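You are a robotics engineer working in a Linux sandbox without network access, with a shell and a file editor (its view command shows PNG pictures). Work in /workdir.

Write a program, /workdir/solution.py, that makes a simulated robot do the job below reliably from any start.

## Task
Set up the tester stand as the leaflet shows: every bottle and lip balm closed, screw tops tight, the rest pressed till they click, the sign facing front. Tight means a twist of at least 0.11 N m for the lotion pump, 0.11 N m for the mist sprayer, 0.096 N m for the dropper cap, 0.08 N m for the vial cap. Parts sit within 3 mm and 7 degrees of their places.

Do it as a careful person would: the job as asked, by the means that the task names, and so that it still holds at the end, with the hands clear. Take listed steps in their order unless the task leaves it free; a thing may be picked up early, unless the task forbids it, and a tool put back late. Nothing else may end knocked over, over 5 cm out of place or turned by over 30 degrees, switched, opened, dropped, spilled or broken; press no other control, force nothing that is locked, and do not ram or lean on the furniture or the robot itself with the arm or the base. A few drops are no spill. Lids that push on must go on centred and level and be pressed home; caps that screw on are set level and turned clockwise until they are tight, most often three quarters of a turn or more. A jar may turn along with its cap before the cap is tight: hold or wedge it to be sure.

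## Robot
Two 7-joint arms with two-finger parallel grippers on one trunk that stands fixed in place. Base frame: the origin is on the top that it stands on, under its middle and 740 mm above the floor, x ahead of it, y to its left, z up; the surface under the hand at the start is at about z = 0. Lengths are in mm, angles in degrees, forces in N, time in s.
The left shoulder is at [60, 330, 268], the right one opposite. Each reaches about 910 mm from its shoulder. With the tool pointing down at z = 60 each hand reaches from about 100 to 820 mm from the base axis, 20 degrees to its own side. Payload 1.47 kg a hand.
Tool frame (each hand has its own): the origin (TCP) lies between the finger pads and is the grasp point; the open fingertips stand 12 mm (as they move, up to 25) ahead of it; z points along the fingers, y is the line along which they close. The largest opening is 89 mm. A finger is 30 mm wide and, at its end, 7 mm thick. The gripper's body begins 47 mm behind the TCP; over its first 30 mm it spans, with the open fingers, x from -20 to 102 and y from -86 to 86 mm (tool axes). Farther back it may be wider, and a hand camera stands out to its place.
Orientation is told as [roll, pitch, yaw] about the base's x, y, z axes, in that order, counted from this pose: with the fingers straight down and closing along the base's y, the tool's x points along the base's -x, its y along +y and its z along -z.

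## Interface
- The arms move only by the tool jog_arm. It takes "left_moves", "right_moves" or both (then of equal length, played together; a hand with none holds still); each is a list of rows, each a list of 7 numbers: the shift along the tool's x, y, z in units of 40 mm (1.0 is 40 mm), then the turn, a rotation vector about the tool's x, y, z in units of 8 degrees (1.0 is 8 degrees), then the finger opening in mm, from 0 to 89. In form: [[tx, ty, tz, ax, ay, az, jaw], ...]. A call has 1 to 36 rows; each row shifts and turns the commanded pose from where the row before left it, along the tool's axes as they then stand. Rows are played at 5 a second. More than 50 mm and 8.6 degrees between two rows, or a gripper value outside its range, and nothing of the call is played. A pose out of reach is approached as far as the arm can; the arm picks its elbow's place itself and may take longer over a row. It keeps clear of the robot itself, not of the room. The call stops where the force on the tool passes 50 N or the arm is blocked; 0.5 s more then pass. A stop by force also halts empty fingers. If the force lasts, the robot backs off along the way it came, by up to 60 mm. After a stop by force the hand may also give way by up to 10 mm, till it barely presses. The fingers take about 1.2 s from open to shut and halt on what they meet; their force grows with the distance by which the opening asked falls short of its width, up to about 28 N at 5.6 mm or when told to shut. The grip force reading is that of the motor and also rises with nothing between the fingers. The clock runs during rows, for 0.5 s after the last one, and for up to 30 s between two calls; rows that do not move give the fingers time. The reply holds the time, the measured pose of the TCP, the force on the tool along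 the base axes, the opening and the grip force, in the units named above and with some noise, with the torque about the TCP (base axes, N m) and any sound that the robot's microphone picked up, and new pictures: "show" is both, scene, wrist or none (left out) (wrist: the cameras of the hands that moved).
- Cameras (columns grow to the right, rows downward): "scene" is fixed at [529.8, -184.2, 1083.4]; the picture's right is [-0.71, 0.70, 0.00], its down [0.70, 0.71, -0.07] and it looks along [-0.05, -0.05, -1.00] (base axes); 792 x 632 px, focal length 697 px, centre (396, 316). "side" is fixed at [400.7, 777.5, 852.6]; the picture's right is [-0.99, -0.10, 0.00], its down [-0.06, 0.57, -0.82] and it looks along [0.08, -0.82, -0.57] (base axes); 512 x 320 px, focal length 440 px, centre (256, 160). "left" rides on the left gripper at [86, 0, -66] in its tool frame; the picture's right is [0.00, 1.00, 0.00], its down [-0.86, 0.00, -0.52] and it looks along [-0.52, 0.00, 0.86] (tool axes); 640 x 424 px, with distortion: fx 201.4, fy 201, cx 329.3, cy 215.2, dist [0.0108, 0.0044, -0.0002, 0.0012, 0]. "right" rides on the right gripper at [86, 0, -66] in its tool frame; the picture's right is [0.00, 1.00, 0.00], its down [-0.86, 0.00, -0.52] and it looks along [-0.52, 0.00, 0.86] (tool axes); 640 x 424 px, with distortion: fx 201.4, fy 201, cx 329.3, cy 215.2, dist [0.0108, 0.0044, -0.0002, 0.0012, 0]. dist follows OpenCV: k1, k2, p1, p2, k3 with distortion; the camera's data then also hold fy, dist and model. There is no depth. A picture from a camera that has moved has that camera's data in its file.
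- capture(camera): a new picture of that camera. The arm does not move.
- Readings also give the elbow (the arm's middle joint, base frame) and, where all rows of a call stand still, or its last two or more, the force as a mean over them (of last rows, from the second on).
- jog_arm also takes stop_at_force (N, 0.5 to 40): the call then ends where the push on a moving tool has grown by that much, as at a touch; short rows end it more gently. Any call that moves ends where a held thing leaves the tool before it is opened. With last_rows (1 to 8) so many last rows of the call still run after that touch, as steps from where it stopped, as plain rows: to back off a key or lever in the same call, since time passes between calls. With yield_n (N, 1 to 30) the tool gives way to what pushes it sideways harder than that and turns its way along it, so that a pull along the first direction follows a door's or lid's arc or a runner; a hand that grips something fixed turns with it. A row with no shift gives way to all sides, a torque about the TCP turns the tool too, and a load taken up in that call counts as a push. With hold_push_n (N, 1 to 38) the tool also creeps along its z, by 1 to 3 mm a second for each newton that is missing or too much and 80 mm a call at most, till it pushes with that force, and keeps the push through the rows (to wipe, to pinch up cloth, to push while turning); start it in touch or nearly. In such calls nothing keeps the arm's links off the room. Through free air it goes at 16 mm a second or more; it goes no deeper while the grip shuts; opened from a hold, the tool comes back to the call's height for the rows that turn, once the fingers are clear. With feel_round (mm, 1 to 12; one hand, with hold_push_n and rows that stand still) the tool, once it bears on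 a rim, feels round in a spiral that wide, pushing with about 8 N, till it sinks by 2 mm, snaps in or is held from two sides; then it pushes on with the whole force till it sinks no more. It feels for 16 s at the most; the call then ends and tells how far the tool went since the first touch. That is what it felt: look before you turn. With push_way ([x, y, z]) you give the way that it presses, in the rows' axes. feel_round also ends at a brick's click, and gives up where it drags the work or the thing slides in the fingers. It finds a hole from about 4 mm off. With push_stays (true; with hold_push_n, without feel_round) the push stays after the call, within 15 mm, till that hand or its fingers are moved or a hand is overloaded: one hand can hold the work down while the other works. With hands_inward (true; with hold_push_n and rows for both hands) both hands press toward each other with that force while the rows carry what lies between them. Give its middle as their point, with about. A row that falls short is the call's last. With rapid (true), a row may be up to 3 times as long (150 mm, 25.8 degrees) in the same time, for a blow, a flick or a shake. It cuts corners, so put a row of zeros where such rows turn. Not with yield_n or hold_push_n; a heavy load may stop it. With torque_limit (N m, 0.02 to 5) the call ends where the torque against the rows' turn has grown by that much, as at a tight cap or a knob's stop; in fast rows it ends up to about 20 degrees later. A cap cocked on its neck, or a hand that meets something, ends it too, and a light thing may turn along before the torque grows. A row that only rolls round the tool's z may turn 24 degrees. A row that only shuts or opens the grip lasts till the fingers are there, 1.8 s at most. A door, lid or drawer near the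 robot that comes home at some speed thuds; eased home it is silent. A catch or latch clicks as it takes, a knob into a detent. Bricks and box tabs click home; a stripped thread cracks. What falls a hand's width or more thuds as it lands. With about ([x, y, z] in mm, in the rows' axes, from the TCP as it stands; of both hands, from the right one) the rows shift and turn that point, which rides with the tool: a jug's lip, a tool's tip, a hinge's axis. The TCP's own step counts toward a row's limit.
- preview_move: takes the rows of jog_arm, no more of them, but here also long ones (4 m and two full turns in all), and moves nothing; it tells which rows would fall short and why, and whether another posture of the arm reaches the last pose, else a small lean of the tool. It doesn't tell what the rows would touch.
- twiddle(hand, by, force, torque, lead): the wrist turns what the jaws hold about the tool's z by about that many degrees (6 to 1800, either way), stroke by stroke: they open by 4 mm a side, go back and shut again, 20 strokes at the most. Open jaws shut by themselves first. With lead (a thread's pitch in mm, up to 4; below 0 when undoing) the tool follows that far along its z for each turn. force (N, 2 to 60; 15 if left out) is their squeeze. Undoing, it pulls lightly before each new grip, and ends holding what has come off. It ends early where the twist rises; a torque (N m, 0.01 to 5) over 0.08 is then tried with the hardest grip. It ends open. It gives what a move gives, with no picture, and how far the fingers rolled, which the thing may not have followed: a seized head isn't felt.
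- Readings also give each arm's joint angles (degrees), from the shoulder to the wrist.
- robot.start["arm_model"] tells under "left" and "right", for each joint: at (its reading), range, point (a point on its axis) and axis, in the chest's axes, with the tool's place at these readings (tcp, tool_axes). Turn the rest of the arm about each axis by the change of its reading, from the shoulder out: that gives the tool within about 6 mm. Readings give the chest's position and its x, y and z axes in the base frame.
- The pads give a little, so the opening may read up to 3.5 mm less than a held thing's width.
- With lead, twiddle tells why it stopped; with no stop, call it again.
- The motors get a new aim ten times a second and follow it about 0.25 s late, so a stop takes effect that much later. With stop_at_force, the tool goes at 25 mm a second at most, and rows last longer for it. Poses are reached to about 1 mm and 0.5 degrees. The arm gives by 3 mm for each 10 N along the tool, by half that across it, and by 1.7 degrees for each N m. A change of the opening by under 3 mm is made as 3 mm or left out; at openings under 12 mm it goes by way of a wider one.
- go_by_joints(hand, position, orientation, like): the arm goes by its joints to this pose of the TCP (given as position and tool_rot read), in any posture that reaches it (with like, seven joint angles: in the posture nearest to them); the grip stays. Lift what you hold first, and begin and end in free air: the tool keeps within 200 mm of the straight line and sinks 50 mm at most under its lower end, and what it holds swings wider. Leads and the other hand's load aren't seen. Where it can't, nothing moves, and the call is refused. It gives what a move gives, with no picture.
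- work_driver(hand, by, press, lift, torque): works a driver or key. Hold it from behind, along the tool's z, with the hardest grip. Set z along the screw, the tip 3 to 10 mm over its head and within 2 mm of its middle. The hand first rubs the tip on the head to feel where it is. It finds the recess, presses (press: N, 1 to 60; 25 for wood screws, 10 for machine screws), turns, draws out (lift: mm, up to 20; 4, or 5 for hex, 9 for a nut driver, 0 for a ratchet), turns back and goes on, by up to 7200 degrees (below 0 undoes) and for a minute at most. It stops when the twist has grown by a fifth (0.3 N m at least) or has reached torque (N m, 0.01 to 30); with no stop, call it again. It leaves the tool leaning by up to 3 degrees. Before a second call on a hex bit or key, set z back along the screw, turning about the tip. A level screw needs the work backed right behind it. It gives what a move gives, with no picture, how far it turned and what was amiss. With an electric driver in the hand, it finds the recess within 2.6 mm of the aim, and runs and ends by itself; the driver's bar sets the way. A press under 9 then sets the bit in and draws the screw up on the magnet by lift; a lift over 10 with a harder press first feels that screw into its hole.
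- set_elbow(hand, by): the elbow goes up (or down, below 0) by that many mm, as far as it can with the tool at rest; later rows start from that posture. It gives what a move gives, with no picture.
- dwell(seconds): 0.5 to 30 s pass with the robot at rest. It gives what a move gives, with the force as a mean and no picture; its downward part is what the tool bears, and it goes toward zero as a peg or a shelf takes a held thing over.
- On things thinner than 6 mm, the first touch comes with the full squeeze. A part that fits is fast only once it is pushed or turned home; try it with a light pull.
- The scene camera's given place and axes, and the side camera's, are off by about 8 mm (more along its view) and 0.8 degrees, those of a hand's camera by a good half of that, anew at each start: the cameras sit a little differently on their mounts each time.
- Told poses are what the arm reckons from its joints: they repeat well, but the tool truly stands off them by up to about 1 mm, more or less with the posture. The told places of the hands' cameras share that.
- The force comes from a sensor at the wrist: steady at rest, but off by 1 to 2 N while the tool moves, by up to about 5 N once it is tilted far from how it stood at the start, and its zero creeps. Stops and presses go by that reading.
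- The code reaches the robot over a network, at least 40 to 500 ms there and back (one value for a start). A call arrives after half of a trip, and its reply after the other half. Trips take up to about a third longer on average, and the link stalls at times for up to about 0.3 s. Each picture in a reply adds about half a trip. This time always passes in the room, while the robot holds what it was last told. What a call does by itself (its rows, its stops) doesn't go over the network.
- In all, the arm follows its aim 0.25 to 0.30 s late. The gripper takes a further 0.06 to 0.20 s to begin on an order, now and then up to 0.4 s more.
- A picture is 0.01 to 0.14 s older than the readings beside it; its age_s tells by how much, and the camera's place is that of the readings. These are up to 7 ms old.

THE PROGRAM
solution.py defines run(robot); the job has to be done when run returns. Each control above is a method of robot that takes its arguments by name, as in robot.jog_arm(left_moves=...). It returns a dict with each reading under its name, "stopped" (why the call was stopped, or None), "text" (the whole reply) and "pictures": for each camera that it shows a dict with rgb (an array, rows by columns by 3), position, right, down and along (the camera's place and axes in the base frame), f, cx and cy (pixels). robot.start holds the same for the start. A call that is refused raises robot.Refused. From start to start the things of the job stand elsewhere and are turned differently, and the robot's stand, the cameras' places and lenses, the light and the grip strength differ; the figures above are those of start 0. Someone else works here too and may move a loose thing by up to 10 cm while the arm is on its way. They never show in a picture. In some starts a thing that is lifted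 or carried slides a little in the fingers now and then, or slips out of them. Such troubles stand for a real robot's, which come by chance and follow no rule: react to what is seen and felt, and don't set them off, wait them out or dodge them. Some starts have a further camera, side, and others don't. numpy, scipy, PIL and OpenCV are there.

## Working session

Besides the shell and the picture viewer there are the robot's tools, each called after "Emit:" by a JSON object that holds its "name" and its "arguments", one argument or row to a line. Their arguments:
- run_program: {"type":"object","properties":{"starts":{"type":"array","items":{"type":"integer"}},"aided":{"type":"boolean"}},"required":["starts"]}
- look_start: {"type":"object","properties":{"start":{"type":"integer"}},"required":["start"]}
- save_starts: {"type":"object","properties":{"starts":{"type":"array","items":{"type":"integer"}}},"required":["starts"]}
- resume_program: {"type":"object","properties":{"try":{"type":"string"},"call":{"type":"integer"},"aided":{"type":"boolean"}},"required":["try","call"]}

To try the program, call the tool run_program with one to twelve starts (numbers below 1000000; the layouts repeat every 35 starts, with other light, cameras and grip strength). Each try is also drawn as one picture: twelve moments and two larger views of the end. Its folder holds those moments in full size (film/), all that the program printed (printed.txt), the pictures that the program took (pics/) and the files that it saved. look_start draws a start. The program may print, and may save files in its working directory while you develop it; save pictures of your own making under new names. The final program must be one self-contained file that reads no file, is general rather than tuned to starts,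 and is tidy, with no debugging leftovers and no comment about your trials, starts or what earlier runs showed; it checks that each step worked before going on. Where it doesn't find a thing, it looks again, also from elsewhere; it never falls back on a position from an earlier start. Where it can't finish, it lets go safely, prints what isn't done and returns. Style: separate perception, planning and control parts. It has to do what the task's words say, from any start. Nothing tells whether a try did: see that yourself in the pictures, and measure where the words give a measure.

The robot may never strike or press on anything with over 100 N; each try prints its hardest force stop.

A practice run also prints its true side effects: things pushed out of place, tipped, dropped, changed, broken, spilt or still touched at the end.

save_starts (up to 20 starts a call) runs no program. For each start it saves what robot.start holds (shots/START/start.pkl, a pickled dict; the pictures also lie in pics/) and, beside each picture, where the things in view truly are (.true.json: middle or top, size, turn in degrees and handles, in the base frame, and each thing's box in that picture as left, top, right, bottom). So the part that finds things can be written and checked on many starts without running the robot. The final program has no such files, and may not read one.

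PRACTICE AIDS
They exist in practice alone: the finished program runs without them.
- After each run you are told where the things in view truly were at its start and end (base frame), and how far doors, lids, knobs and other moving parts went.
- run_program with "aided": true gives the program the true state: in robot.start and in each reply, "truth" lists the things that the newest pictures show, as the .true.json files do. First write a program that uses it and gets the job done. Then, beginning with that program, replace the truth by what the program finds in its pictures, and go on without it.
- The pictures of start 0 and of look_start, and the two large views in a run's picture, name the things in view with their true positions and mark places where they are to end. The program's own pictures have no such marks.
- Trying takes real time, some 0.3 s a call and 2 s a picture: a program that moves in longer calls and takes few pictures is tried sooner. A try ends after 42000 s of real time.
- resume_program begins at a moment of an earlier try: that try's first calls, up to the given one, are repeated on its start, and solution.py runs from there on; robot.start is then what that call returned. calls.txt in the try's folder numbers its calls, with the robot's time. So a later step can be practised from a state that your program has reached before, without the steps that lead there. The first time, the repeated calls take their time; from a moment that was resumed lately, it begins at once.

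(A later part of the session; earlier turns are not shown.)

```bash
cd /workdir/dev; cat src/h_skills.py
```

```text
from g_scout import *
# ======================================================================================================================
# CONTROL: taking, setting, screwing and pressing
# ======================================================================================================================


class Skills:
    """What a hand does with one part. Each skill checks its own result and raises Trouble where that is amiss."""

    NEAR = 28.0                                  # the height above a grip from which the last look is taken
    LEAD, TURNING_PUSH, HARDEST_PRESS = 3.0, 17.0, 42.0

    def __init__(self, rig, scout):
        self.rig, self.scout = rig, scout
        self.turned = {}                         # how far each top has been screwed since it was set on

    @property
    def world(self):
        return self.rig.world

    def sight(self, views, name):
        """Corrects a loose part's pose from new views, and makes sure that it has not been moved or rolled away.

        The last view counts most, since the arm's own errors are there the most like those at the grip.
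        """
        world, kind, screens = self.world, KINDS[name], world_screens(self.world, name)
        before, spread = world.parts[name], spread_of(kind, world.parts[name])
        fit = fit_around(views, kind, before, screens, spread, 2 if kind.length else 5)
        last = fit_part(views[-1:], kind, fit.pose, screens, np.minimum(spread / 2, 0.6), reaches=(2.0, 1.3))
        print("SIGHT", name, f"{fit.share:.2f} {last.share:.2f} n{last.count} d{fit.doubt:.2f}", carry(last.pose, UP * kind.middle) - world.middle(name))  # DEBUG
        if last.count > 15 and last.near < 0.73:
            last = reconsidered(views[-1:], world, kind, last, screens, 0.17)
            print("AGAIN", f"{last.share:.2f}", carry(last.pose, UP * kind.middle) - world.middle(name), round(angle_between(last.pose[:3, 2], before[:3, 2])))  # DEBUG
        pose = same_way_round(kind, last.pose, before)
        if last.count > 15 and last.share < 0.35 or angle_between(pose[:3, 2], before[:3, 2]) > 30:
            raise Trouble(f"the {name} is no longer as it was")
        if last.count > 15 or fit.count > 15 and fit.share > 0.45:
            world.parts[name] = pose

    def grip_pose(self, name, transfer):
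        """Where the tool has to be to take a part as planned, now that its pose is known better."""
        kind, pose = KINDS[name], self.world.parts[name]
        low = tool_for(transfer.pick.low, transfer.hold, pose, keep_heading=kind.length > 0)
        return shifted(low, UP * max(floor_at(self.world, kind, pose) - pad_bottom(low, transfer.span), 0))

    def reach_round(self, hand, low, name):
        """Lowers the open fingers on both sides of a part."""
        for height in (12.0, 0.0):
            short = hand.feel_down(shifted(low, UP * height), pace=3.0, force=4.0)
            if short + height > 2.5 and hand.stopped or short > 4:
                hand.arm.in_vain.append(low)
                raise Trouble(f"the fingers did not get down to the {name} ({hand.stopped or 'the arm fell short'})")

    def pick(self, hand, name, transfer):
        rig, world, kind, stroke = self.rig, self.world, KINDS[name], transfer.pick
        rig.approach(hand, stroke)
        views = [rig.view(hand.side)]
        self.sight(views, name)
        hand.glide(shifted(self.grip_pose(name, transfer), UP * self.NEAR))
        views.append(rig.view(hand.side))
        self.sight(views, name)
        low = self.grip_pose(name, transfer)
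        free = rig.room(hand, handled=name).fits(shifted(low, UP * 0.5), stroke.opening)
        if not free and apart(low, stroke.low)[0] > 2.5:
            raise Trouble(f"there is no room for the fingers at the {name}")
        self.reach_round(hand, low, name)
        hand.set_jaw(0)
        felt = min(set(COVERS) - world.seated, key=lambda cover: abs(KINDS[cover].width - hand.width), default=name)
        if name in COVERS and felt != name and transfer.span == kind.width and hand.grips(KINDS[felt].width):
            world.swap(*COVERS)
            hand.set_jaw(stroke.opening)
            raise Trouble(f"the {name} turns out to be the {felt}")
        if not (hand.grips(transfer.span) or is_askew(transfer.hold) and hand.width > kind.width - 4):
            width = hand.width
            hand.set_jaw(stroke.opening)
            hand.arm.in_vain.append(low)
            raise Trouble(f"the fingers closed to {width:.0f} mm where the {name} should be")
        source = world.parts.pop(name)
        hand.held, hand.hold = kind, between_jaws(kind, np.linalg.inv(hand.pose) @ source)
        hand.span, hand.downward = transfer.span, None
        hand.rise()
        spread = TAKEN_LYING_SPREAD if is_lying(source) else TAKEN_STANDING_SPREAD
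        self.measure_hold(hand, [rig.view(hand.side)], spread)

    def check_grip(self, hand):
        """Makes sure that the part is still between the fingers as it was; if it is gone, it is sought below them."""
        kind, below = hand.held, hand.pose[:3, 3]
        if hand.grips(hand.span):
            return
        if hand.width > 2 and hand.grips(hand.width):
            hand.span = hand.width
            if is_askew(hand.hold):
                return
            raise Trouble(f"the {kind.name} has slid out of its grip")
        hand.held, below[2] = None, self.world.ground(below) + kind.width / 2
        self.world.parts[kind.name] = along(below - [kind.middle, 0, 0], direction(0.0))
        self.world.mark_lost(kind.name)
        raise Trouble(f"the {kind.name} slipped out of the fingers")

    def measure_hold(self, hand, views, spread=CARRIED_SPREAD):
        """Looks how a part is held. It slides downwards if at all; when just taken, it may be off along its axis."""
        self.check_grip(hand)
        if is_askew(hand.hold):
            return
        down, axis, before = unit(-UP @ hand.pose[:3, :3] * [1, 0, 1]), hand.hold[:3, 2], hand.downward
        ways = [down, axis, -axis] if before is None else [down, unit(down + before), before]
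        fit = fit_hold([view.in_tool_frame() for view in views], hand.held, hand.hold, spread, ways)
        print("HOLD", f"{fit.near:.2f} n{fit.count} d{fit.doubt:.2f}", carry(fit.pose, UP * hand.held.middle) - carry(hand.hold, UP * hand.held.middle), f"{angle_between(fit.pose[:3, 2], hand.hold[:3, 2]):.1f}")  # DEBUG
        hand.hold, hand.downward = fit.pose, down

    def check_way_up(self, hand, views):
        """Makes sure that a cap or a clear cover, which is now upright, has its closed end at the top."""
        kind, views = hand.held, [view.in_tool_frame() for view in views]
        print("WAYUP", closedness(views, kind, hand.hold, Screens(), True) if kind.clear else kind.is_cap and hollowness(views, kind, flipped(kind, hand.hold), Screens()))  # DEBUG
        if self.world.sure.get(kind.name) != "touch" and wrong_way_round(views, kind, hand.hold, Screens(), True):
            self.upside_down(hand, "sight")

    def upside_down(self, hand, told_by):
        self.world.sure[hand.held.name] = told_by
        hand.hold = hand.hold @ make_pose(turn(1, 180.0), UP * hand.held.height)
        raise Trouble(f"the {hand.held.name} is held upside down")

    def bring(self, hand, stroke):
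        """Carries the held part to the top of a stroke, and looks whether it has slid on the way."""
        self.rig.approach(hand, stroke)
        self.measure_hold(hand, [self.rig.view(hand.side)])

    def let_go(self, hand, opening):
        """Opens the fingers on a part that rests on something, and withdraws."""
        self.world.parts[hand.held.name] = hand.pose @ hand.hold
        hand.held = None
        hand.set_jaw(opening)
        hand.rise()

    def lay_down(self, hand, stroke, pose):
        """Leaves the held part loose, at about that pose."""
        kind = hand.held
        self.bring(hand, stroke)
        low, room = tool_for(stroke.low, hand.hold, pose, keep_heading=kind.length > 0), self.rig.room(hand)
        if is_askew(hand.hold) or not (room.fits(shifted(low, UP * 2.5), stroke.opening)
                                       and can_reach(hand.arm, room, hand.joints, low)):
            low = stroke.low
        hand.move(shifted(low, UP * 8), pace=5.0, stop_at_force=4.0)
        if not hand.stopped:
            spare = pad_bottom(low, hand.span) - floor_at(self.world, kind, pose)
            hand.feel_down(shifted(low, -UP * np.clip(spare, 3, 15)))
        if hand.width < 2:
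            self.check_grip(hand)
        self.let_go(hand, stroke.opening)

    def setting_pose(self, hand, stroke):
        """Where the tool has to be to set the held part in place, as it is now held."""
        kind, target, room = hand.held, resting_place(self.world, hand.held.name), self.rig.room(hand)
        low = tool_for(stroke.low, hand.hold, target, keep_heading=kind.length > 0)
        distance, angle = apart(low, stroke.low)
        free = room.fits(shifted(low, UP * 2.5), stroke.opening) and can_reach(hand.arm, room, hand.joints, low)
        if pad_bottom(low, kind.width) < target[2, 3] + kind.reach - 3 or not free and max(distance, angle) > 3:
            raise Trouble(f"the {kind.name} has shifted too far in the fingers")
        return low

    def aim(self, hand, stroke):
        """Looks past the held part at its place. Returns the tool pose that sets it there."""
        rig, world, kind = self.rig, self.world, hand.held
        low, depth = self.setting_pose(hand, stroke), entry_depth(kind)
        rim = carry(resting_place(world, kind.name), ring(kind.width / 2, depth, 12))

        def screens_at(pose):
            return hand_screens(pose, hand.width) + part_screens(kind, pose @ hand.hold) + world_screens(world, kind.on)

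        views, above = [], shifted(low, UP * (depth + (18 if kind.length else 8)))
        for pose in plan_peeks(hand.arm, rig.room(hand), hand.joints, above, hand.opening, hand.load, rim, screens_at):
            hand.glide(pose)
            views.append(rig.view(hand.side))
        self.measure_hold(hand, views)
        self.check_way_up(hand, views)
        if not kind.on:
            self.measure_stand(views)
        elif not self.measure_seated(views, kind.on):
            raise Trouble(f"the {kind.on} is not seen in its place")
        return self.setting_pose(hand, stroke)

    def measure_stand(self, views):
        stand, share = fit_stand(views, self.world.stand, world_screens(self.world))
        print("STAND", f"{share:.2f}", stand[:3, 3] - self.world.stand[:3, 3])  # DEBUG
        if share < 0.3:
            raise Trouble("the stand is not where it was")
        self.world.stand = stand

    def measure_seated(self, views, name):
        """Corrects the pose of a part in the stand. Tells whether the views show it there."""
        fit = fit_seated(views, self.world, name)
        print("SEATED", name, f"{fit.share:.2f} n{fit.count} d{fit.doubt:.2f}", fit.pose[:3, 3] - self.world.parts[name][:3, 3], carry(np.linalg.inv(self.world.stand), fit.pose[:3, 3]))  # DEBUG
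        if fit.share > 0.3 and fit.count > 15:
            self.world.parts[name] = fit.pose
        return self.world.parts[name] is fit.pose

    def confirm_seated(self, hand, name):
        """Makes sure that a part is in its place: by a look from where the hand is, or else from the front."""
        if not (self.measure_seated([self.rig.view(hand.side)], name)
                or self.measure_seated(self.scout.look_at_seated(hand, name), name)):
            self.world.mark_lost(name)
            raise Trouble(f"the {name} is not seen in its place")

    def lower(self, hand, low):
        """Lowers the held part towards the tool pose low till it meets something. Returns how far above low that is."""
        kind = hand.held
        force, pace = (3.0, 0.7) if kind.on else (6.0, 1.1)
        for height, speed in ((engagement(kind) + 3, 2.5 * pace), (-6.0, pace)):
            if hand.height > low[2, 3] + height + 1.5:
                hand.feel_down(shifted(low, UP * height), speed, force)
                self.check_grip(hand)
                if hand.stopped:
                    print("INSERT", kind.name, f"gap {hand.height - low[2, 3]:.1f} foot {(hand.pose @ hand.hold)[2, 3]:.1f}", hand.pose[:2, 3] - low[:2, 3])  # DEBUG
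                    return hand.height - low[2, 3]
        if kind.name not in HOLES:
            raise Trouble(f"the {kind.name} found nothing to rest on")
        return hand.height - low[2, 3]

    def insert(self, hand, stroke, low):
        """Lowers the held part till it rests in its place. Where it meets a rim, it tries again a little to the side.

        A screw top is not lifted for that, since it would take its bottle along if it has caught the thread. A roomy
        cap or cover that does not begin to go down is upside down.
        """
        kind = hand.held
        slack = max(0.45 * engagement(kind), 2.5)
        hand.glide(shifted(low, UP * (entry_depth(kind) + 7)))
        gap = self.lower(hand, low)
        if (kind.clear or kind.is_cap and kind.twist) and gap > entry_depth(kind) - 2.5:
            self.upside_down(hand, "touch")
        for offset in np.vstack([np.zeros(3), ring(1.0, 0, 6)[[3, 0, 2, 5, 4, 1]], ring(1.9, 0, 10), ring(2.8, 0, 12)]):
            if gap < slack:
                return
            if not offset.any():
                self.measure_hold(hand, [self.rig.view(hand.side)])
                before, low = low, self.setting_pose(hand, stroke)
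                gap = (hand.pose @ hand.hold)[2, 3] - (low @ hand.hold)[2, 3]
                if gap < slack or max(apart(before, low)) < 1:
                    continue
            if kind.twist and gap < engagement(kind) + 4:
                gap, slack = gap - hand.feel_round(3.5), 7.5
                break
            aim = shifted(low, turn(2, azimuth(low[:3, 1]) + 90) @ offset)
            hand.glide(shifted(hand.pose, UP * 3), pace=3.0)
            hand.glide(shifted(aim, UP * (gap + 3)), pace=2.0)
            gap = self.lower(hand, aim)
        if gap >= slack:
            raise Trouble(f"the {kind.name} does not go into its place")

    def square_up(self, hand, home):
        """Rests the sign's lower edge on the stand's top behind the slot: that levels it and tells how low it hangs."""
        on_top = home @ upright([0, 9, entry_depth(hand.held)])
        hand.glide(shifted(on_top @ np.linalg.inv(hand.hold), UP * 14))
        hand.feel_down(shifted(on_top @ np.linalg.inv(hand.hold), -UP * 8), pace=1.0, force=7.0)
        self.check_grip(hand)
        if hand.stopped:
            thought = hand.pose @ hand.hold
            print("SQUARE", f"{thought[2, 3] - on_top[2, 3]:.1f}", carry(np.linalg.inv(on_top), thought[:3, 3]))  # DEBUG
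            hand.hold = np.linalg.inv(hand.pose) @ shifted(thought, UP * (on_top[2, 3] - thought[2, 3]))
        hand.move(shifted(hand.pose, UP * 12))

    def tip_in(self, hand, low):
        """Puts the sign into its slot, which is barely longer: one corner first, which is drawn against the slot's end.

        Where a corner meets the stand's top, it is tried again a little to the side.
        """
        kind, home, depth = hand.held, low @ hand.hold, entry_depth(hand.held)
        first, drawn = np.array([-kind.length / 2, 0, 0]), -3.0

        def tipped(angle, *shift):
            return home @ make_pose(turn(1, -angle), first + shift) @ upright(-first) @ np.linalg.inv(hand.hold)

        def from_home(corner):
            return carry(np.linalg.inv(home) @ hand.pose @ hand.hold, corner) - corner

        for across in (0.0, -1.5, 1.5, -3.0, 3.0, 0.0, -4.5, 4.5):
            self.square_up(hand, home)
            hand.move(tipped(4, 7, across, depth + 6))
            hand.feel_down(tipped(4, 7, across, depth - 7), pace=1.0, force=4.0)
            if from_home(first)[2] < depth - 4:
                hand.move(tipped(4, drawn, across, depth - 7), pace=1.5, stop_at_force=6.0)
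                end = from_home(first)[0] - 0.7 * bool(hand.stopped)
                hand.move(tipped(0, end, across, depth - 11), pace=1.2, stop_at_force=5.0)
                print("TIP", across, drawn, round(end, 1), bool(hand.stopped), from_home(first), from_home(-first))  # DEBUG
                if from_home(-first)[2] < depth - 5 and self.lower(hand, tipped(0, end + 1, across / 2, 0)) < 5:
                    return
                drawn = max(drawn - 2.0, -9.0)
            print("TIP FAILED", across, from_home(first), from_home(-first))  # DEBUG
            self.check_grip(hand)
            hand.move(shifted(hand.pose, UP * (depth + 10)))
        raise Trouble(f"the {kind.name} does not go into its place")

    def set_in_place(self, hand, stroke):
        world, kind, name = self.world, hand.held, hand.held.name
        self.bring(hand, stroke)
        low = self.aim(hand, stroke)
        clicks = hand.clicks
        if kind.length:
            self.tip_in(hand, low)
            self.slide_off(hand)
        else:
            self.insert(hand, stroke, low)
        self.let_go(hand, stroke.opening)
        world.parts[name], self.turned[name] = resting_place(world, name), 0.0
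        world.seated.add(name)
        if hand.clicks > clicks and not kind.twist or name in HOLES:
            self.mark_closed(name)
        self.confirm_seated(hand, name)

    def slide_off(self, hand):
        """Lets the sign rock to rest between the barely opened fingers, which then slide off it upwards."""
        hand.play([], KINDS["sign"].width + 3.3, rest=8)
        hand.move(shifted(hand.pose, UP * 32), pace=3.0)

    def straighten(self, hand, name):
        """Sets the sign upright if it leans in its slot."""
        for _ in range(3):
            print("LEAN", round(sign_lean(self.world), 1))  # DEBUG
            if sign_lean(self.world) < 3:
                return self.mark_closed(name)
            stroke = plan_straightening(hand.arm, self.rig.room(hand, [name]), hand.joints)
            self.rig.approach(hand, stroke)
            self.reach_round(hand, stroke.low, name)
            hand.set_jaw(0)
            self.slide_off(hand)
            hand.rise()
            self.confirm_seated(hand, name)
        raise Trouble(f"the {name} leans in its slot")

    def mark_closed(self, name):
        self.world.parts[name] = shifted(self.world.parts[name], -UP * KINDS[name].travel)
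        self.world.closed.add(name)

    def come_over(self, hand, name, stroke):
        """Brings the empty hand over a part in the stand. Returns the stroke's low pose, corrected by a look."""
        before = self.world.parts[name][:3, 3]
        self.rig.approach(hand, stroke)
        hand.glide(shifted(stroke.low, UP * self.NEAR))
        self.measure_seated([self.rig.view(hand.side)], name)
        return shifted(stroke.low, (self.world.parts[name][:3, 3] - before) * [1, 1, 0])

    def screw(self, hand, name):
        """Turns a top till the twist is well over what it needs, pushing down so that its bottle stays put.

        A top that binds before it has gone a turn is cocked; it is turned back to find its thread.
        """
        kind, world, turned, binds = KINDS[name], self.world, self.turned, 0
        stroke, arc = plan_turning(hand.arm, self.rig.room(hand, handled=name), kind, world.parts[name], hand.joints)
        low, limit = self.come_over(hand, name, stroke), turned[name] + 1300

        def grip_at(angle):
            return low @ upright(UP * np.clip(self.LEAD * turned[name] / 360, 0, kind.travel), angle)

        self.reach_round(hand, grip_at(0.0), name)
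        while turned[name] < limit and binds < 4:
            tare = hand.force
            hand.set_jaw(0)
            if not hand.grips(kind.width):
                if hand.width < kind.width - 3:
                    world.mark_lost(name)
                raise Trouble(f"the fingers do not find the {name}")
            push = self.TURNING_PUSH + 5 * (turned[name] > 850)
            for share in (0.6, 1.0):
                hand.bear_down(share * push, tare)
            angle = hand.roll(arc, self.LEAD, pace=6.0, torque_limit=1.5 * kind.twist)
            stopped = bool(hand.stopped)
            hand.ease_off()
            turned[name] += angle
            print("SCREW", name, round(turned[name]), f"sunk {low[2, 3] - hand.height:.1f}", stopped)  # DEBUG
            tight = stopped and turned[name] > 360
            if stopped and not tight:
                binds, angle = binds + 1, angle + hand.roll(-angle - 10, self.LEAD, torque_limit=3 * kind.twist)
                turned[name] = max(turned[name] - arc, 0.0)
            hand.set_jaw(stroke.opening)
            if tight:
                hand.rise()
                return self.mark_closed(name)
            if angle > 100:
                hand.glide(grip_at(angle / 2))
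            hand.glide(grip_at(0.0))
        raise Trouble(f"the {name} does not get tight")

    def press(self, hand, name):
        """Presses a top with the shut fingertips, harder and harder, till it clicks."""
        kind, world = KINDS[name], self.world
        stroke = plan_pressing(hand.arm, self.rig.room(hand, [name]), kind, world.parts[name], hand.joints)
        low = self.come_over(hand, name, stroke)
        hand.glide(shifted(low, UP * 6), rest=2)
        tare, clicks = hand.force, hand.clicks
        first = hand.feel_down(shifted(low, -UP * 8)) - 8
        if not hand.stopped or first < -2.5:
            world.mark_lost(name)
            raise Trouble(f"the fingertips do not find the {name}")
        for force in np.arange(10.0, self.HARDEST_PRESS + 1, 8.0):
            if hand.clicks == clicks:
                hand.bear_down(force, tare)
        hand.ease_off()
        hand.move(shifted(low, UP * (first + 1)))  # DEBUG
        last = hand.feel_down(shifted(low, -UP * 10)) - 10  # DEBUG
        print("PRESS", name, f"first {first:.1f} last {last:.1f} top {hand.height - fingertip(0):.1f}", hand.clicks - clicks)  # DEBUG
        hand.rise()
        if hand.clicks == clicks:
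            raise Trouble(f"the {name} does not click")
        self.mark_closed(name)
```

```bash
cd /workdir/dev; cat src/i_job.py; cat src/b_robot.py | sed -n 60,126p
```

```text
from h_skills import *
# ======================================================================================================================
# THE JOB
# ======================================================================================================================


class Job:
    """The leaflet's steps, in its order."""

    TRIES = 8
    AWKWARD = 20.0                               # the cost of a plan from which on it pays to move things first
    ROLL = 27.0                                  # how far a lying part may roll when the mat is shaken

    def __init__(self, robot):
        self.rig = Rig(robot)
        self.scout = Scout(self.rig)
        self.skills = Skills(self.rig, self.scout)
        self.way_back = None                     # the stroke and the pose with which the held part was taken

    @property
    def world(self):
        return self.rig.world

    def plan(self, name, source, without=()):
        """How the right hand would take a part from source to its place; without names parts to leave out."""
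        hand, there = self.rig.right, resting_place(self.world, name)
        room = self.rig.room(hand, [name, *without], [(name, source), (name, there)], handled=name)
        return plan_setting(hand.arm, room, name, hand.joints, source)

    def cost_onward(self, name, pose, without=()):
        transfer = self.plan(name, pose, without)
        return transfer.cost if transfer else np.inf

    def take(self, hand, name, transfer):
        d = lambda st: (round(azimuth(st.low[:3, 0]) - 135), round(np.degrees(np.arcsin(st.low[2, 0]))), st.opening, round(float(st.cost), 1))  # DEBUG
        print("PLAN", name, f"{transfer.cost:.1f}", hand.side, f"span{transfer.span:.0f}", transfer.hold[:3, 3], d(transfer.pick), d(transfer.place))  # DEBUG
        self.way_back = transfer.pick, self.world.parts[name]
        self.skills.pick(hand, name, transfer)

    def stage(self, hand, name, limit):
        """Moves a part to where, and turns it to how, it is easier to take. Returns False if that costs over limit."""
        world, kind, source = self.world, KINDS[name], self.world.parts[name]
        self.rig.park(self.rig.other(hand))
        room, best = self.rig.room(hand, handled=name), None
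        for stand_in in stand_ins(kind) if is_lying(source) else [StandIn(kind, kind)]:
            if limit - stand_in.cost > self.AWKWARD - 3 and stand_in.is_free(room, source):
                plan = partial(stand_in.plan, hand.arm, room, hand.joints, source)
                found = best_leaving(world, name, world.middle(name), plan, partial(self.cost_onward, name),
                                     limit - stand_in.cost)
                best, limit = (found, found[0].cost + stand_in.cost - 2) if found else (best, limit)
        if best:
            self.take(hand, name, best[0])
            self.skills.lay_down(hand, best[0].place, best[1])
        return bool(best)

    def clear_beside(self, name, cost):
        """Moves a neighbour away, if a part is then taken for much less than cost. Tells whether it did."""
        world, pose = self.world, self.world.parts[name]
        gaps = {other: nearest(carry(pose, KINDS[name].skin(6)), carry(its_pose, KINDS[other].skin(6)))
                for other, its_pose in world.others(name, "sign", *world.seated, *world.missing)}
        costs = {other: self.cost_onward(name, pose, [other]) for other in gaps if gaps[other] < 40}
        for other in sorted(costs, key=lambda other: (costs[other], gaps[other])):
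            if costs[other] + 10 <= cost:
                self.scout.locate(self.rig.right, other)
                if any(self.stage(hand, other, 2 * self.AWKWARD + 10) for hand in self.rig.hands[::-1]):
                    return True
        return False

    def fetch_and_set(self, name):
        rig = self.rig
        for moves_left in range(4, -1, -1):
            self.scout.locate(rig.right, name)
            transfer = self.plan(name, self.world.parts[name])
            cost = transfer.cost if transfer else np.inf
            if not (moves_left and cost > self.AWKWARD and (
                    self.stage(rig.right, name, cost - 3) or self.stage(rig.left, name, cost - 8)
                    or self.clear_beside(name, cost))):
                break
        if not transfer:
            raise Trouble(f"no way is found to bring the {name} to its place")
        rig.park(rig.left)
        self.take(rig.right, name, transfer)
        self.skills.set_in_place(rig.right, transfer.place)

    def put_down(self, hand):
        """Leaves what a hand holds where it is best taken up again; else where it came from; else right below."""
        world, kind = self.world, hand.held
        self.skills.check_grip(hand)
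        hand.rise()
        room = self.rig.room(hand)
        best = None if kind.length or hand.span != kind.width else best_leaving(
            world, kind.name, hand.pose[:3, 3],
            lambda pose: plan_placing(hand.arm, room, kind, hand.joints, hand.hold, pose, floor_at(world, kind, pose)),
            lambda pose: min(self.cost_onward(kind.name, pose), 60))
        for way in filter(None, (best, self.way_back)):
            try:
                return self.skills.lay_down(hand, *way)
            except Trouble as trouble:
                print(f"Putting down: {trouble}.")
            if not hand.held:
                return
            self.skills.check_grip(hand)
        hand.feel_down(shifted(hand.pose, -UP * hand.height), pace=8.0)
        self.skills.let_go(hand, hand.width + 12)
        world.missing.add(kind.name)

    def let_go_safely(self):
        """Puts down what a hand holds, and brings both hands into free air."""
        for hand in self.rig.hands:
            hand.ease_off()
            try:
                if hand.held:
                    self.put_down(hand)
            except Trouble as trouble:
                print(f"Putting down: {trouble}.")
            if not hand.held and hand.rise_to is not None and hand.jaw == 0 and hand.width > 5:
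                hand.set_jaw(hand.width + 9)
            hand.rise()

    def secure(self, name):
        """Moves a part that could roll off the mat, once that is touched, to where it cannot."""
        try:
            print("STEP secure", name, room_to_roll(self.world, name))  # DEBUG
            self.scout.locate(self.rig.right, name)
            if room_to_roll(self.world, name) < self.ROLL:
                any(self.stage(hand, name, 2 * self.AWKWARD + 10) for hand in self.rig.hands[::-1])
        except Trouble as trouble:
            print(f"Trouble: {trouble}.")
            self.let_go_safely()

    def do_step(self, name):
        world, kind, hand, skills = self.world, KINDS[name], self.rig.right, self.skills
        for _ in range(self.TRIES):
            if name in world.closed or kind.on and kind.on not in world.closed:
                return
            try:
                print("STEP", name)  # DEBUG
                if name not in world.seated:
                    self.fetch_and_set(name)
                if name not in world.closed:
                    (skills.screw if kind.twist else skills.press if kind.on else skills.straighten)(hand, name)
            except Exception as trouble:         # whatever is amiss, the step is begun anew from a safe state
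                isinstance(trouble, Trouble) or __import__("traceback").print_exc(file=__import__("sys").stdout)  # DEBUG
                print(f"Trouble: {trouble}.")
                self.let_go_safely()

    def carry_out(self):
        self.scout.survey()
        rooms = {name: room_to_roll(self.world, name) for name in self.world.parts}
        for name in sorted(rooms, key=rooms.get):
            if rooms[name] < self.ROLL:
                self.secure(name)
        for name in KINDS:
            self.do_step(name)
        self.rig.park(self.rig.right)


def run(robot):
    job = Job(robot)
    try:
        job.carry_out()
    except (Trouble, robot.Refused) as trouble:
        print(f"Giving up: {trouble}.")
        job.let_go_safely()
    undone = [name for name in KINDS if not job.world or name not in job.world.closed]
    print("Not done: " + ", ".join(undone) + "." if undone else "The stand is set up.")
            links.append(links[-1] @ step if links else step)
        elbow = self.shoulder + links[2] @ self.UPPER
        wrist = elbow + links[3] @ self.FORE
        return links, elbow, wrist, wrist + links[5] @ self.HAND

    def tool(self, joints):
        links, _, _, tcp = self.chain(joints)
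        return make_pose(links[6] @ self.FLIP, tcp)

    def balls(self, joints):
        """Centres of a string of balls, each about 46 mm in radius, that fill the arm from shoulder to fingers."""
        links, elbow, wrist, tcp = self.chain(joints)
        return np.concatenate([carry(make_pose(axes, origin), centres) for axes, origin, centres in (
            (links[1], self.shoulder, [(0, 0, 0), (0, 80, 0), (0, 80, 70), (0, 75, 135), (0, 0, 150), (0, 0, 225)]),
            (links[3], elbow, [(0, 25, 0), (0, -30, 0), (0, -85, 0), (-40, -80, 48), (-77, -70, 95), (-77, 0, 95),
                               (-77, 0, 155), (-77, 0, 210)]),
            (links[4], wrist, [(0, -45, -95), (0, -45, -45), (0, -40, 0), (0, 25, 0)]),
            (links[6] @ self.FLIP, tcp, [(0, 0, -250), (0, 0, -190), (0, 0, -130), (75, 0, -80), (0, 0, -70),
                                         (0, 0, -20)]))], -2)

    def slack(self, joints):
        """Degrees left to the nearest joint limit."""
        return np.minimum(joints - self.LOW, self.HIGH - joints).min(-1)

    def postures(self, pose):
        """Joint angles that reach a pose, sampled over the arm's free motion."""
        last = np.repeat(np.arange(-172.0, 173.0, 4.0), 2)
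        link6 = pose[:3, :3] @ self.FLIP @ turn(2, -self.sign * last)
        reach = pose[:3, 3] - link6 @ self.HAND - self.shoulder
        upper, fore = np.linalg.norm(self.UPPER), np.linalg.norm(self.FORE)
        with np.errstate(invalid="ignore"):
            bend = np.degrees(np.arccos((np.sum(reach ** 2, 1) - upper ** 2 - fore ** 2) / (2 * upper * fore)))
            fourth = bend + angle_between(self.UPPER, self.FORE)
            in4 = turn(1, -fourth) @ self.UPPER + self.FORE
            in6 = np.einsum("nij,ni->nj", link6, reach)
            spread = np.degrees(np.arccos(in4[:, 2] / np.hypot(in6[:, 0], in6[:, 2])))
        sixth = np.degrees(np.arctan2(-in6[:, 0], in6[:, 2])) + spread * np.resize([1, -1], len(last))
        fifth = azimuth(in4) - azimuth(np.einsum("nij,nj->ni", turn(1, sixth), in6))
        link3 = link6 @ turn(1, -sixth) @ turn(2, -fifth) @ turn(1, -fourth)
        first, second = azimuth(link3[:, :, 2]), angle_between(link3[:, :, 2], UP)
        third = azimuth(link3[:, 2] * [-1, 1, 1])
        joints = np.vstack([np.c_[self.sign * (first + flip), second * side, self.sign * (third + flip), fourth,
                                  self.sign * fifth, sixth, last] for flip, side in ((0, 1), (180, -1))])
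        joints = wrap(joints[np.isfinite(joints).all(1)])
        return joints[self.slack(joints) > 0]

    def follow(self, joints, poses):
        """Joint angles along a run of poses, moving the joints as little as possible, as jogging does.

        Returns them for a batch of starting postures (postures x poses x 7), and which of these kept to the way.
        """
        track, kept = [], np.ones(len(joints), bool)
        for pose in poses:
            for _ in range(3):
                links, elbow, wrist, tcp = self.chain(joints)
                axes = np.stack([m[..., 1] if i % 2 else self.sign * m[..., 2] for i, m in enumerate(links)], 1)
                pivots = np.stack(np.broadcast_arrays(*[self.shoulder] * 3, elbow, wrist, wrist, tcp), 1)
                jacobian = np.concatenate([np.cross(axes, tcp[:, None] - pivots) / 300, axes], 2).swapaxes(1, 2)
                swing = np.cross(links[6] @ self.FLIP, pose[:3, :3], axis=-2).sum(-1) / 2
                error = np.c_[(pose[:3, 3] - tcp) / 300, swing]
                pull = np.linalg.solve(jacobian @ jacobian.swapaxes(1, 2) + 1e-5 * np.eye(6), error[..., None])
                step = np.degrees(jacobian.swapaxes(1, 2) @ pull)[..., 0]
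                joints = joints + step
                kept &= np.abs(step).max(1) < 20
            kept &= np.linalg.norm(error, axis=1) < 0.003
            track.append(joints)
        return np.stack(track, 1), kept
```

```bash
cd /workdir/dev; cat src/c_things.py
```

```text
from b_robot import *
# ======================================================================================================================
# MODELS: the things. The stand's frame has its origin on the bench under the stand's middle, x along the rows of holes
# from the lotion's end, and y towards the back.
# ======================================================================================================================

MAT, MAT_TOP = (-360.0, 360.0, -180.0, 140.0), 8.0
STAND_HALF_LENGTH, STAND_HALF_DEPTH, STAND_STEP, LOW_TOP, HIGH_TOP = 130.0, 75.2, -15.2, 30.0, 50.0
BACK_ROW, FRONT_ROW, SLOT_ROW = 16.4, -43.6, 60.5
SLOT_HALF_LENGTH, SLOT_HALF_WIDTH = 86.0, 3.7
POSTS = [(186, 89.7, 8.2, 5.3, 95), (252, 89.7, 8.2, 5.3, 82), (318.2, 89.7, 8.2, 5.3, 66), (295.2, 21.6, 8.2, 5.3, 20),
         (-185, -55.3, 11.8, 9.1, 16), (-245, -55.3, 11.8, 9.1, 16), (-185, 11.8, 14, 11.2, 16),
         (-245, 11.8, 11.8, 9.1, 16), (-305, 11.8, 11.8, 9.1, 16)]                      # x, y, radius, bore, top
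MAT_PRINT = (258.0, 328.0, -175.0, -154.0)
# From the robot's base, along the stand's axes: the robot's mat, and the bench from its two near edges as far as parts
# are looked for.
ROBOT_MAT, BENCH = (-168.0, 500.0, -305.0, 77.0), (-1105.0, -60.0, -358.0, 200.0)
WALL = 515.0                                     # y of the pin board behind the bench
LEAFLET_WIDTH, LEAFLET_HEIGHT, LEAFLET_SLOPE = 420.0, 297.0, 60.0


@dataclass(frozen=True, eq=False)
class Kind:
    """A part. Its own frame has the origin at its foot and z along its axis."""

    name: str
    profile: tuple                               # (z, radius) from foot to top
    paints: tuple                                # (z up to which it holds, paint) from foot to top
    band: tuple                                  # the z range that the fingers close on
    reach: float                                 # the lowest z that the fingers may reach while it is set in place
    home: tuple                                  # where its foot belongs, in the stand's frame
    on: str = ""                                 # the part that it closes
    travel: float = 0.0                          # how far it is screwed or pressed down from where it first rests
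    twist: float = 0.0                           # N m that make it tight; 0 if it has no thread
    mouth: tuple = ()                            # (z, radius) of its opening
    rings: tuple = ()                            # (z, radius) of further circles that show as edges
    length: float = 0.0                          # only for the flat sign: its extent along x

    @cached_property
    def height(self):
        return self.profile[-1][0]

    @cached_property
    def middle(self):
        return float(np.mean(self.band))

    @cached_property
    def width(self):
        return 2 * float(np.interp(self.middle, *np.transpose(self.profile)))

    @cached_property
    def short(self):
        """Whether it is about as long as it is wide, so that it is hard to tell which way it points."""
        return self.height < 35

    @cached_property
    def clear(self):
        return self.paints[-1][1] == "clear"

    @cached_property
    def is_cap(self):
        """Whether it is a plain cup that shows a mouth at its foot."""
        return self.mouth[:1] == (0,)

    @cached_property
    def stands(self):
        """Whether it can stand on its foot without a holder."""
        return self.profile[0][1] > 5

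    @cached_property
    def flanks(self):
        """(slant of its axis, height of its middle) for each way in which it can lie on level ground."""
        corners, found = np.array(self.profile, float), []
        while len(corners) > 1:
            slopes = azimuth(corners[1:] - corners[0])
            end = 1 + np.flatnonzero(slopes > slopes.max() - 0.01)[-1]
            side, slope = corners[end] - corners[0], slopes.max()
            if np.linalg.norm(side) > 4.5:
                found.append((90 - slope, (corners[0] - [self.middle, 0]) @ direction(slope + 90)[:2]))
            corners = corners[end:]
        return found

    @cached_property
    def rims(self):
        """(z, radius) of the circles at which the profile has a sharp corner, or a ring shows for another reason."""
        corners = np.array([(self.profile[0][0], 0), *self.profile, (self.height, 0)], float)
        sharp = angle_between(*[np.diff(corners, axis=0)[part] for part in (slice(None, -1), slice(1, None))]) > 50
        return [corner for corner in corners[1:-1][sharp] if corner[1] > 4] + list(self.rings)

    @lru_cache(maxsize=None)
    def skin(self, spacing, slimmer=0.0):
        if self.length:
            half = max(self.width / 2 - slimmer, 0.1)
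            return box(-self.length / 2, self.length / 2, -half, half, 0, self.height, spacing)
        return lathe([(z, max(radius - slimmer, 1.0)) for z, radius in self.profile], spacing)


def bottle(name, paint, radius, shoulder, neck_start, neck, height, bore, across):
    bulge = (0.3 * shoulder + 0.7 * neck_start, 0.75 * radius + 0.25 * neck)
    profile = ((0, radius - 0.6), (4, radius), (shoulder, radius), bulge, (neck_start, neck), (height, neck))
    return Kind(name, profile, ((height, paint),), (shoulder - 22, shoulder), 22, (across, BACK_ROW, 34),
                mouth=(height, bore))


COLOURS = ("pink", "yellow", "green", "purple")
KINDS = {kind.name: kind for kind in [
    bottle("lotion bottle", "white", 19.7, 67.5, 77.3, 10.3, 89.7, 8, -92),
    bottle("mist bottle", "teal", 16.7, 60.5, 68, 8.8, 80, 6.5, -24),
    bottle("serum bottle", "amber", 14, 46, 52, 8.5, 64, 5.7, 40),
    bottle("scent vial", "blue", 10.3, 51.3, 51.8, 8.1, 64, 5.5, 98),
    Kind("lotion pump", ((0, 2), (53.5, 2), (59.6, 4.6), (69.2, 4.6), (69.2, 13.3), (83.5, 13.3), (83.5, 9.6),
                         (92.5, 9.6), (92.5, 3), (94.5, 3), (94.5, 7.6), (106.2, 7.6)),
         ((69.1, "white"), (94, "gold"), (106.2, "white")), (70, 83.5), 67, (-92, BACK_ROW, 43.5), "lotion bottle",
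         6.2, 0.11),
    Kind("mist sprayer", ((0, 2), (43.4, 2), (49.3, 4.2), (59.6, 4.2), (59.6, 11.8), (73.5, 11.8), (73.5, 8.2),
                          (81.5, 8.2), (81.5, 3.3), (84.8, 3.3), (84.8, 5.8), (96.6, 5.8)),
         ((59.5, "white"), (96.6, "black")), (60, 73.5), 55, (-24, BACK_ROW, 43.7), "mist bottle", 6.2, 0.11),
    Kind("dropper cap", ((0, 1.1), (7.2, 2.9), (44.8, 2.9), (44.8, 11.4), (58.4, 11.4), (58.4, 5.6), (67, 5.6),
                         (73.7, 6.6), (81, 6.6), (84.2, 3.8)), ((44.7, "clear"), (84.2, "white")),
         (45, 58.4), 42, (40, BACK_ROW, 43), "serum bottle", 6.2, 0.096, rings=((84.2, 3.8),)),
    Kind("roller insert", ((0, 5), (7.7, 5.3), (7.7, 7.5), (14.8, 7.5), (17.5, 4.5), (17.8, 3.6), (21, 1.5)),
         ((17.8, "white"), (21, "silver")), (7.7, 14.8), 7, (98, BACK_ROW, 90.2), "scent vial", 1.1,
         rings=((14.8, 7.5), (16.9, 4.3))),
    Kind("wide cover", ((0, 12.3), (25, 12.3), (26.9, 11.8)), ((26.9, "clear"),),
         (2, 25), 2, (-92, BACK_ROW, 127.5), "lotion pump", 1.2),
    Kind("slim cover", ((0, 10.85), (25, 10.85), (26.9, 10.3)), ((26.9, "clear"),),
         (2, 25), 2, (-24, BACK_ROW, 117.6), "mist sprayer", 1.1),
    Kind("vial cap", ((0, 10.3), (29, 10.3)), ((29, "silver"),),
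         (2, 29), 2, (98, BACK_ROW, 86.5), "roller insert", 6.2, 0.08, mouth=(0, 8.2), rings=((0, 8.2),)),
    *[Kind(f"{colour} tube", ((0, 7.6), (1.2, 8.4), (46.7, 8.4), (46.7, 6.8), (59, 6.8), (60, 6)),
           ((0.5, colour), (7.5, "white"), (59.1, colour), (60, "white")), (25, 46.7), 20,
           (-90 + 60 * i, FRONT_ROW, 16), rings=((7.6, 8.4), (59, 6.8))) for i, colour in enumerate(COLOURS)],
    *[Kind(f"{colour} cap", ((0, 8.65), (17, 8.65)), ((17, colour),),
           (2, 17), 2, (-90 + 60 * i, FRONT_ROW, 62.7), f"{colour} tube", 1.2, mouth=(0, 7), rings=((0, 7),))
      for i, colour in enumerate(COLOURS)],
    Kind("sign", ((0, 2), (110, 2)), ((110, "pink"),), (85, 110), 60, (0, SLOT_ROW, 34), length=170),
]}                                               # in the leaflet's order
COVERS = ("wide cover", "slim cover")
HOLES = {"lotion bottle": 21.0, "mist bottle": 18.0, "serum bottle": 15.0, "scent vial": 11.3,
         **{f"{colour} tube": 9.3 for colour in COLOURS}}                                # radius, by what stands in it


def beneath(name):
    """A part and all that it sits on, from the top down."""
    return [name, *beneath(KINDS[name].on)] if name else []


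@lru_cache(maxsize=None)
def stack(name, raised=0.0):
    """A part in its place, or raised above it, as one body with all that it sits on. Its own foot is the origin."""
    kind = KINDS[name]
    if not kind.on:
        return kind
    base = stack(kind.on)
    below = np.array(base.profile) - [kind.home[2] + raised - KINDS[kind.on].home[2], 0]
    skirt = next(i for i, (z, radius) in enumerate(kind.profile) if radius >= np.interp(z + 0.01, *below.T) - 1)
    cut = kind.profile[skirt][0] - 0.01
    profile = [*map(tuple, below[below[:, 0] < cut]), (cut, np.interp(cut, *below.T)), *kind.profile[skirt:]]
    return replace(kind, profile=tuple(profile), rings=tuple(ring for ring in kind.rings if ring[0] > cut + 1))


@dataclass
class World:
    """What is known: the poses of the stand, the leaflet (the middle of its lower edge) and the parts."""

    stand: np.ndarray
    leaflet: np.ndarray = None
    parts: dict = field(default_factory=dict)
    seated: set = field(default_factory=set)     # the parts that sit in the stand
    closed: set = field(default_factory=set)     # those of them that are screwed tight or pressed home
    missing: set = field(default_factory=set)    # the parts that were not seen where they were thought to be
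    sure: dict = field(default_factory=dict)     # by what a held cap's open end has been told: sight or touch

    def home(self, name):
        """Where a part belongs: on the part that it closes if that is seated, else by the stand's measures."""
        kind = KINDS[name]
        if kind.on in self.seated:
            return shifted(self.parts[kind.on], UP * (kind.home[2] - KINDS[kind.on].home[2]))
        return self.stand @ upright(kind.home)

    def middle(self, name):
        return carry(self.parts[name], UP * KINDS[name].middle)

    def others(self, *names):
        return [(name, pose) for name, pose in self.parts.items() if name not in names]

    def swap(self, a, b):
        """Notes that two parts were taken for each other."""
        self.parts = {{a: b, b: a}.get(name, name): pose for name, pose in self.parts.items()}
        self.missing = {{a: b, b: a}.get(name, name) for name in self.missing}

    def mark_lost(self, name):
        self.seated.discard(name)
        self.closed.discard(name)
        self.sure.pop(name, None)
        self.missing.add(name)

    def shut_off(self, point):
        """Whether a point lies inside the stand, under the leaflet or off the bench."""
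        areas = [(self.stand if point[2] < LOW_TOP else None,
                  (-STAND_HALF_LENGTH, STAND_HALF_LENGTH, -STAND_HALF_DEPTH, STAND_HALF_DEPTH)),
                 (self.leaflet, (-LEAFLET_WIDTH / 2, LEAFLET_WIDTH / 2, 0, LEAFLET_HEIGHT))]
        return (any(outside(carry(np.linalg.inv(pose), point), area) < 2 for pose, area in areas if pose is not None)
                or outside(point @ self.stand[:3, :3], BENCH) > 4)

    def ground(self, points):
        """Height of the mat or the bench under points."""
        return self.stand[2, 3] + MAT_TOP * (outside(carry(np.linalg.inv(self.stand), points), MAT) < 0)
```

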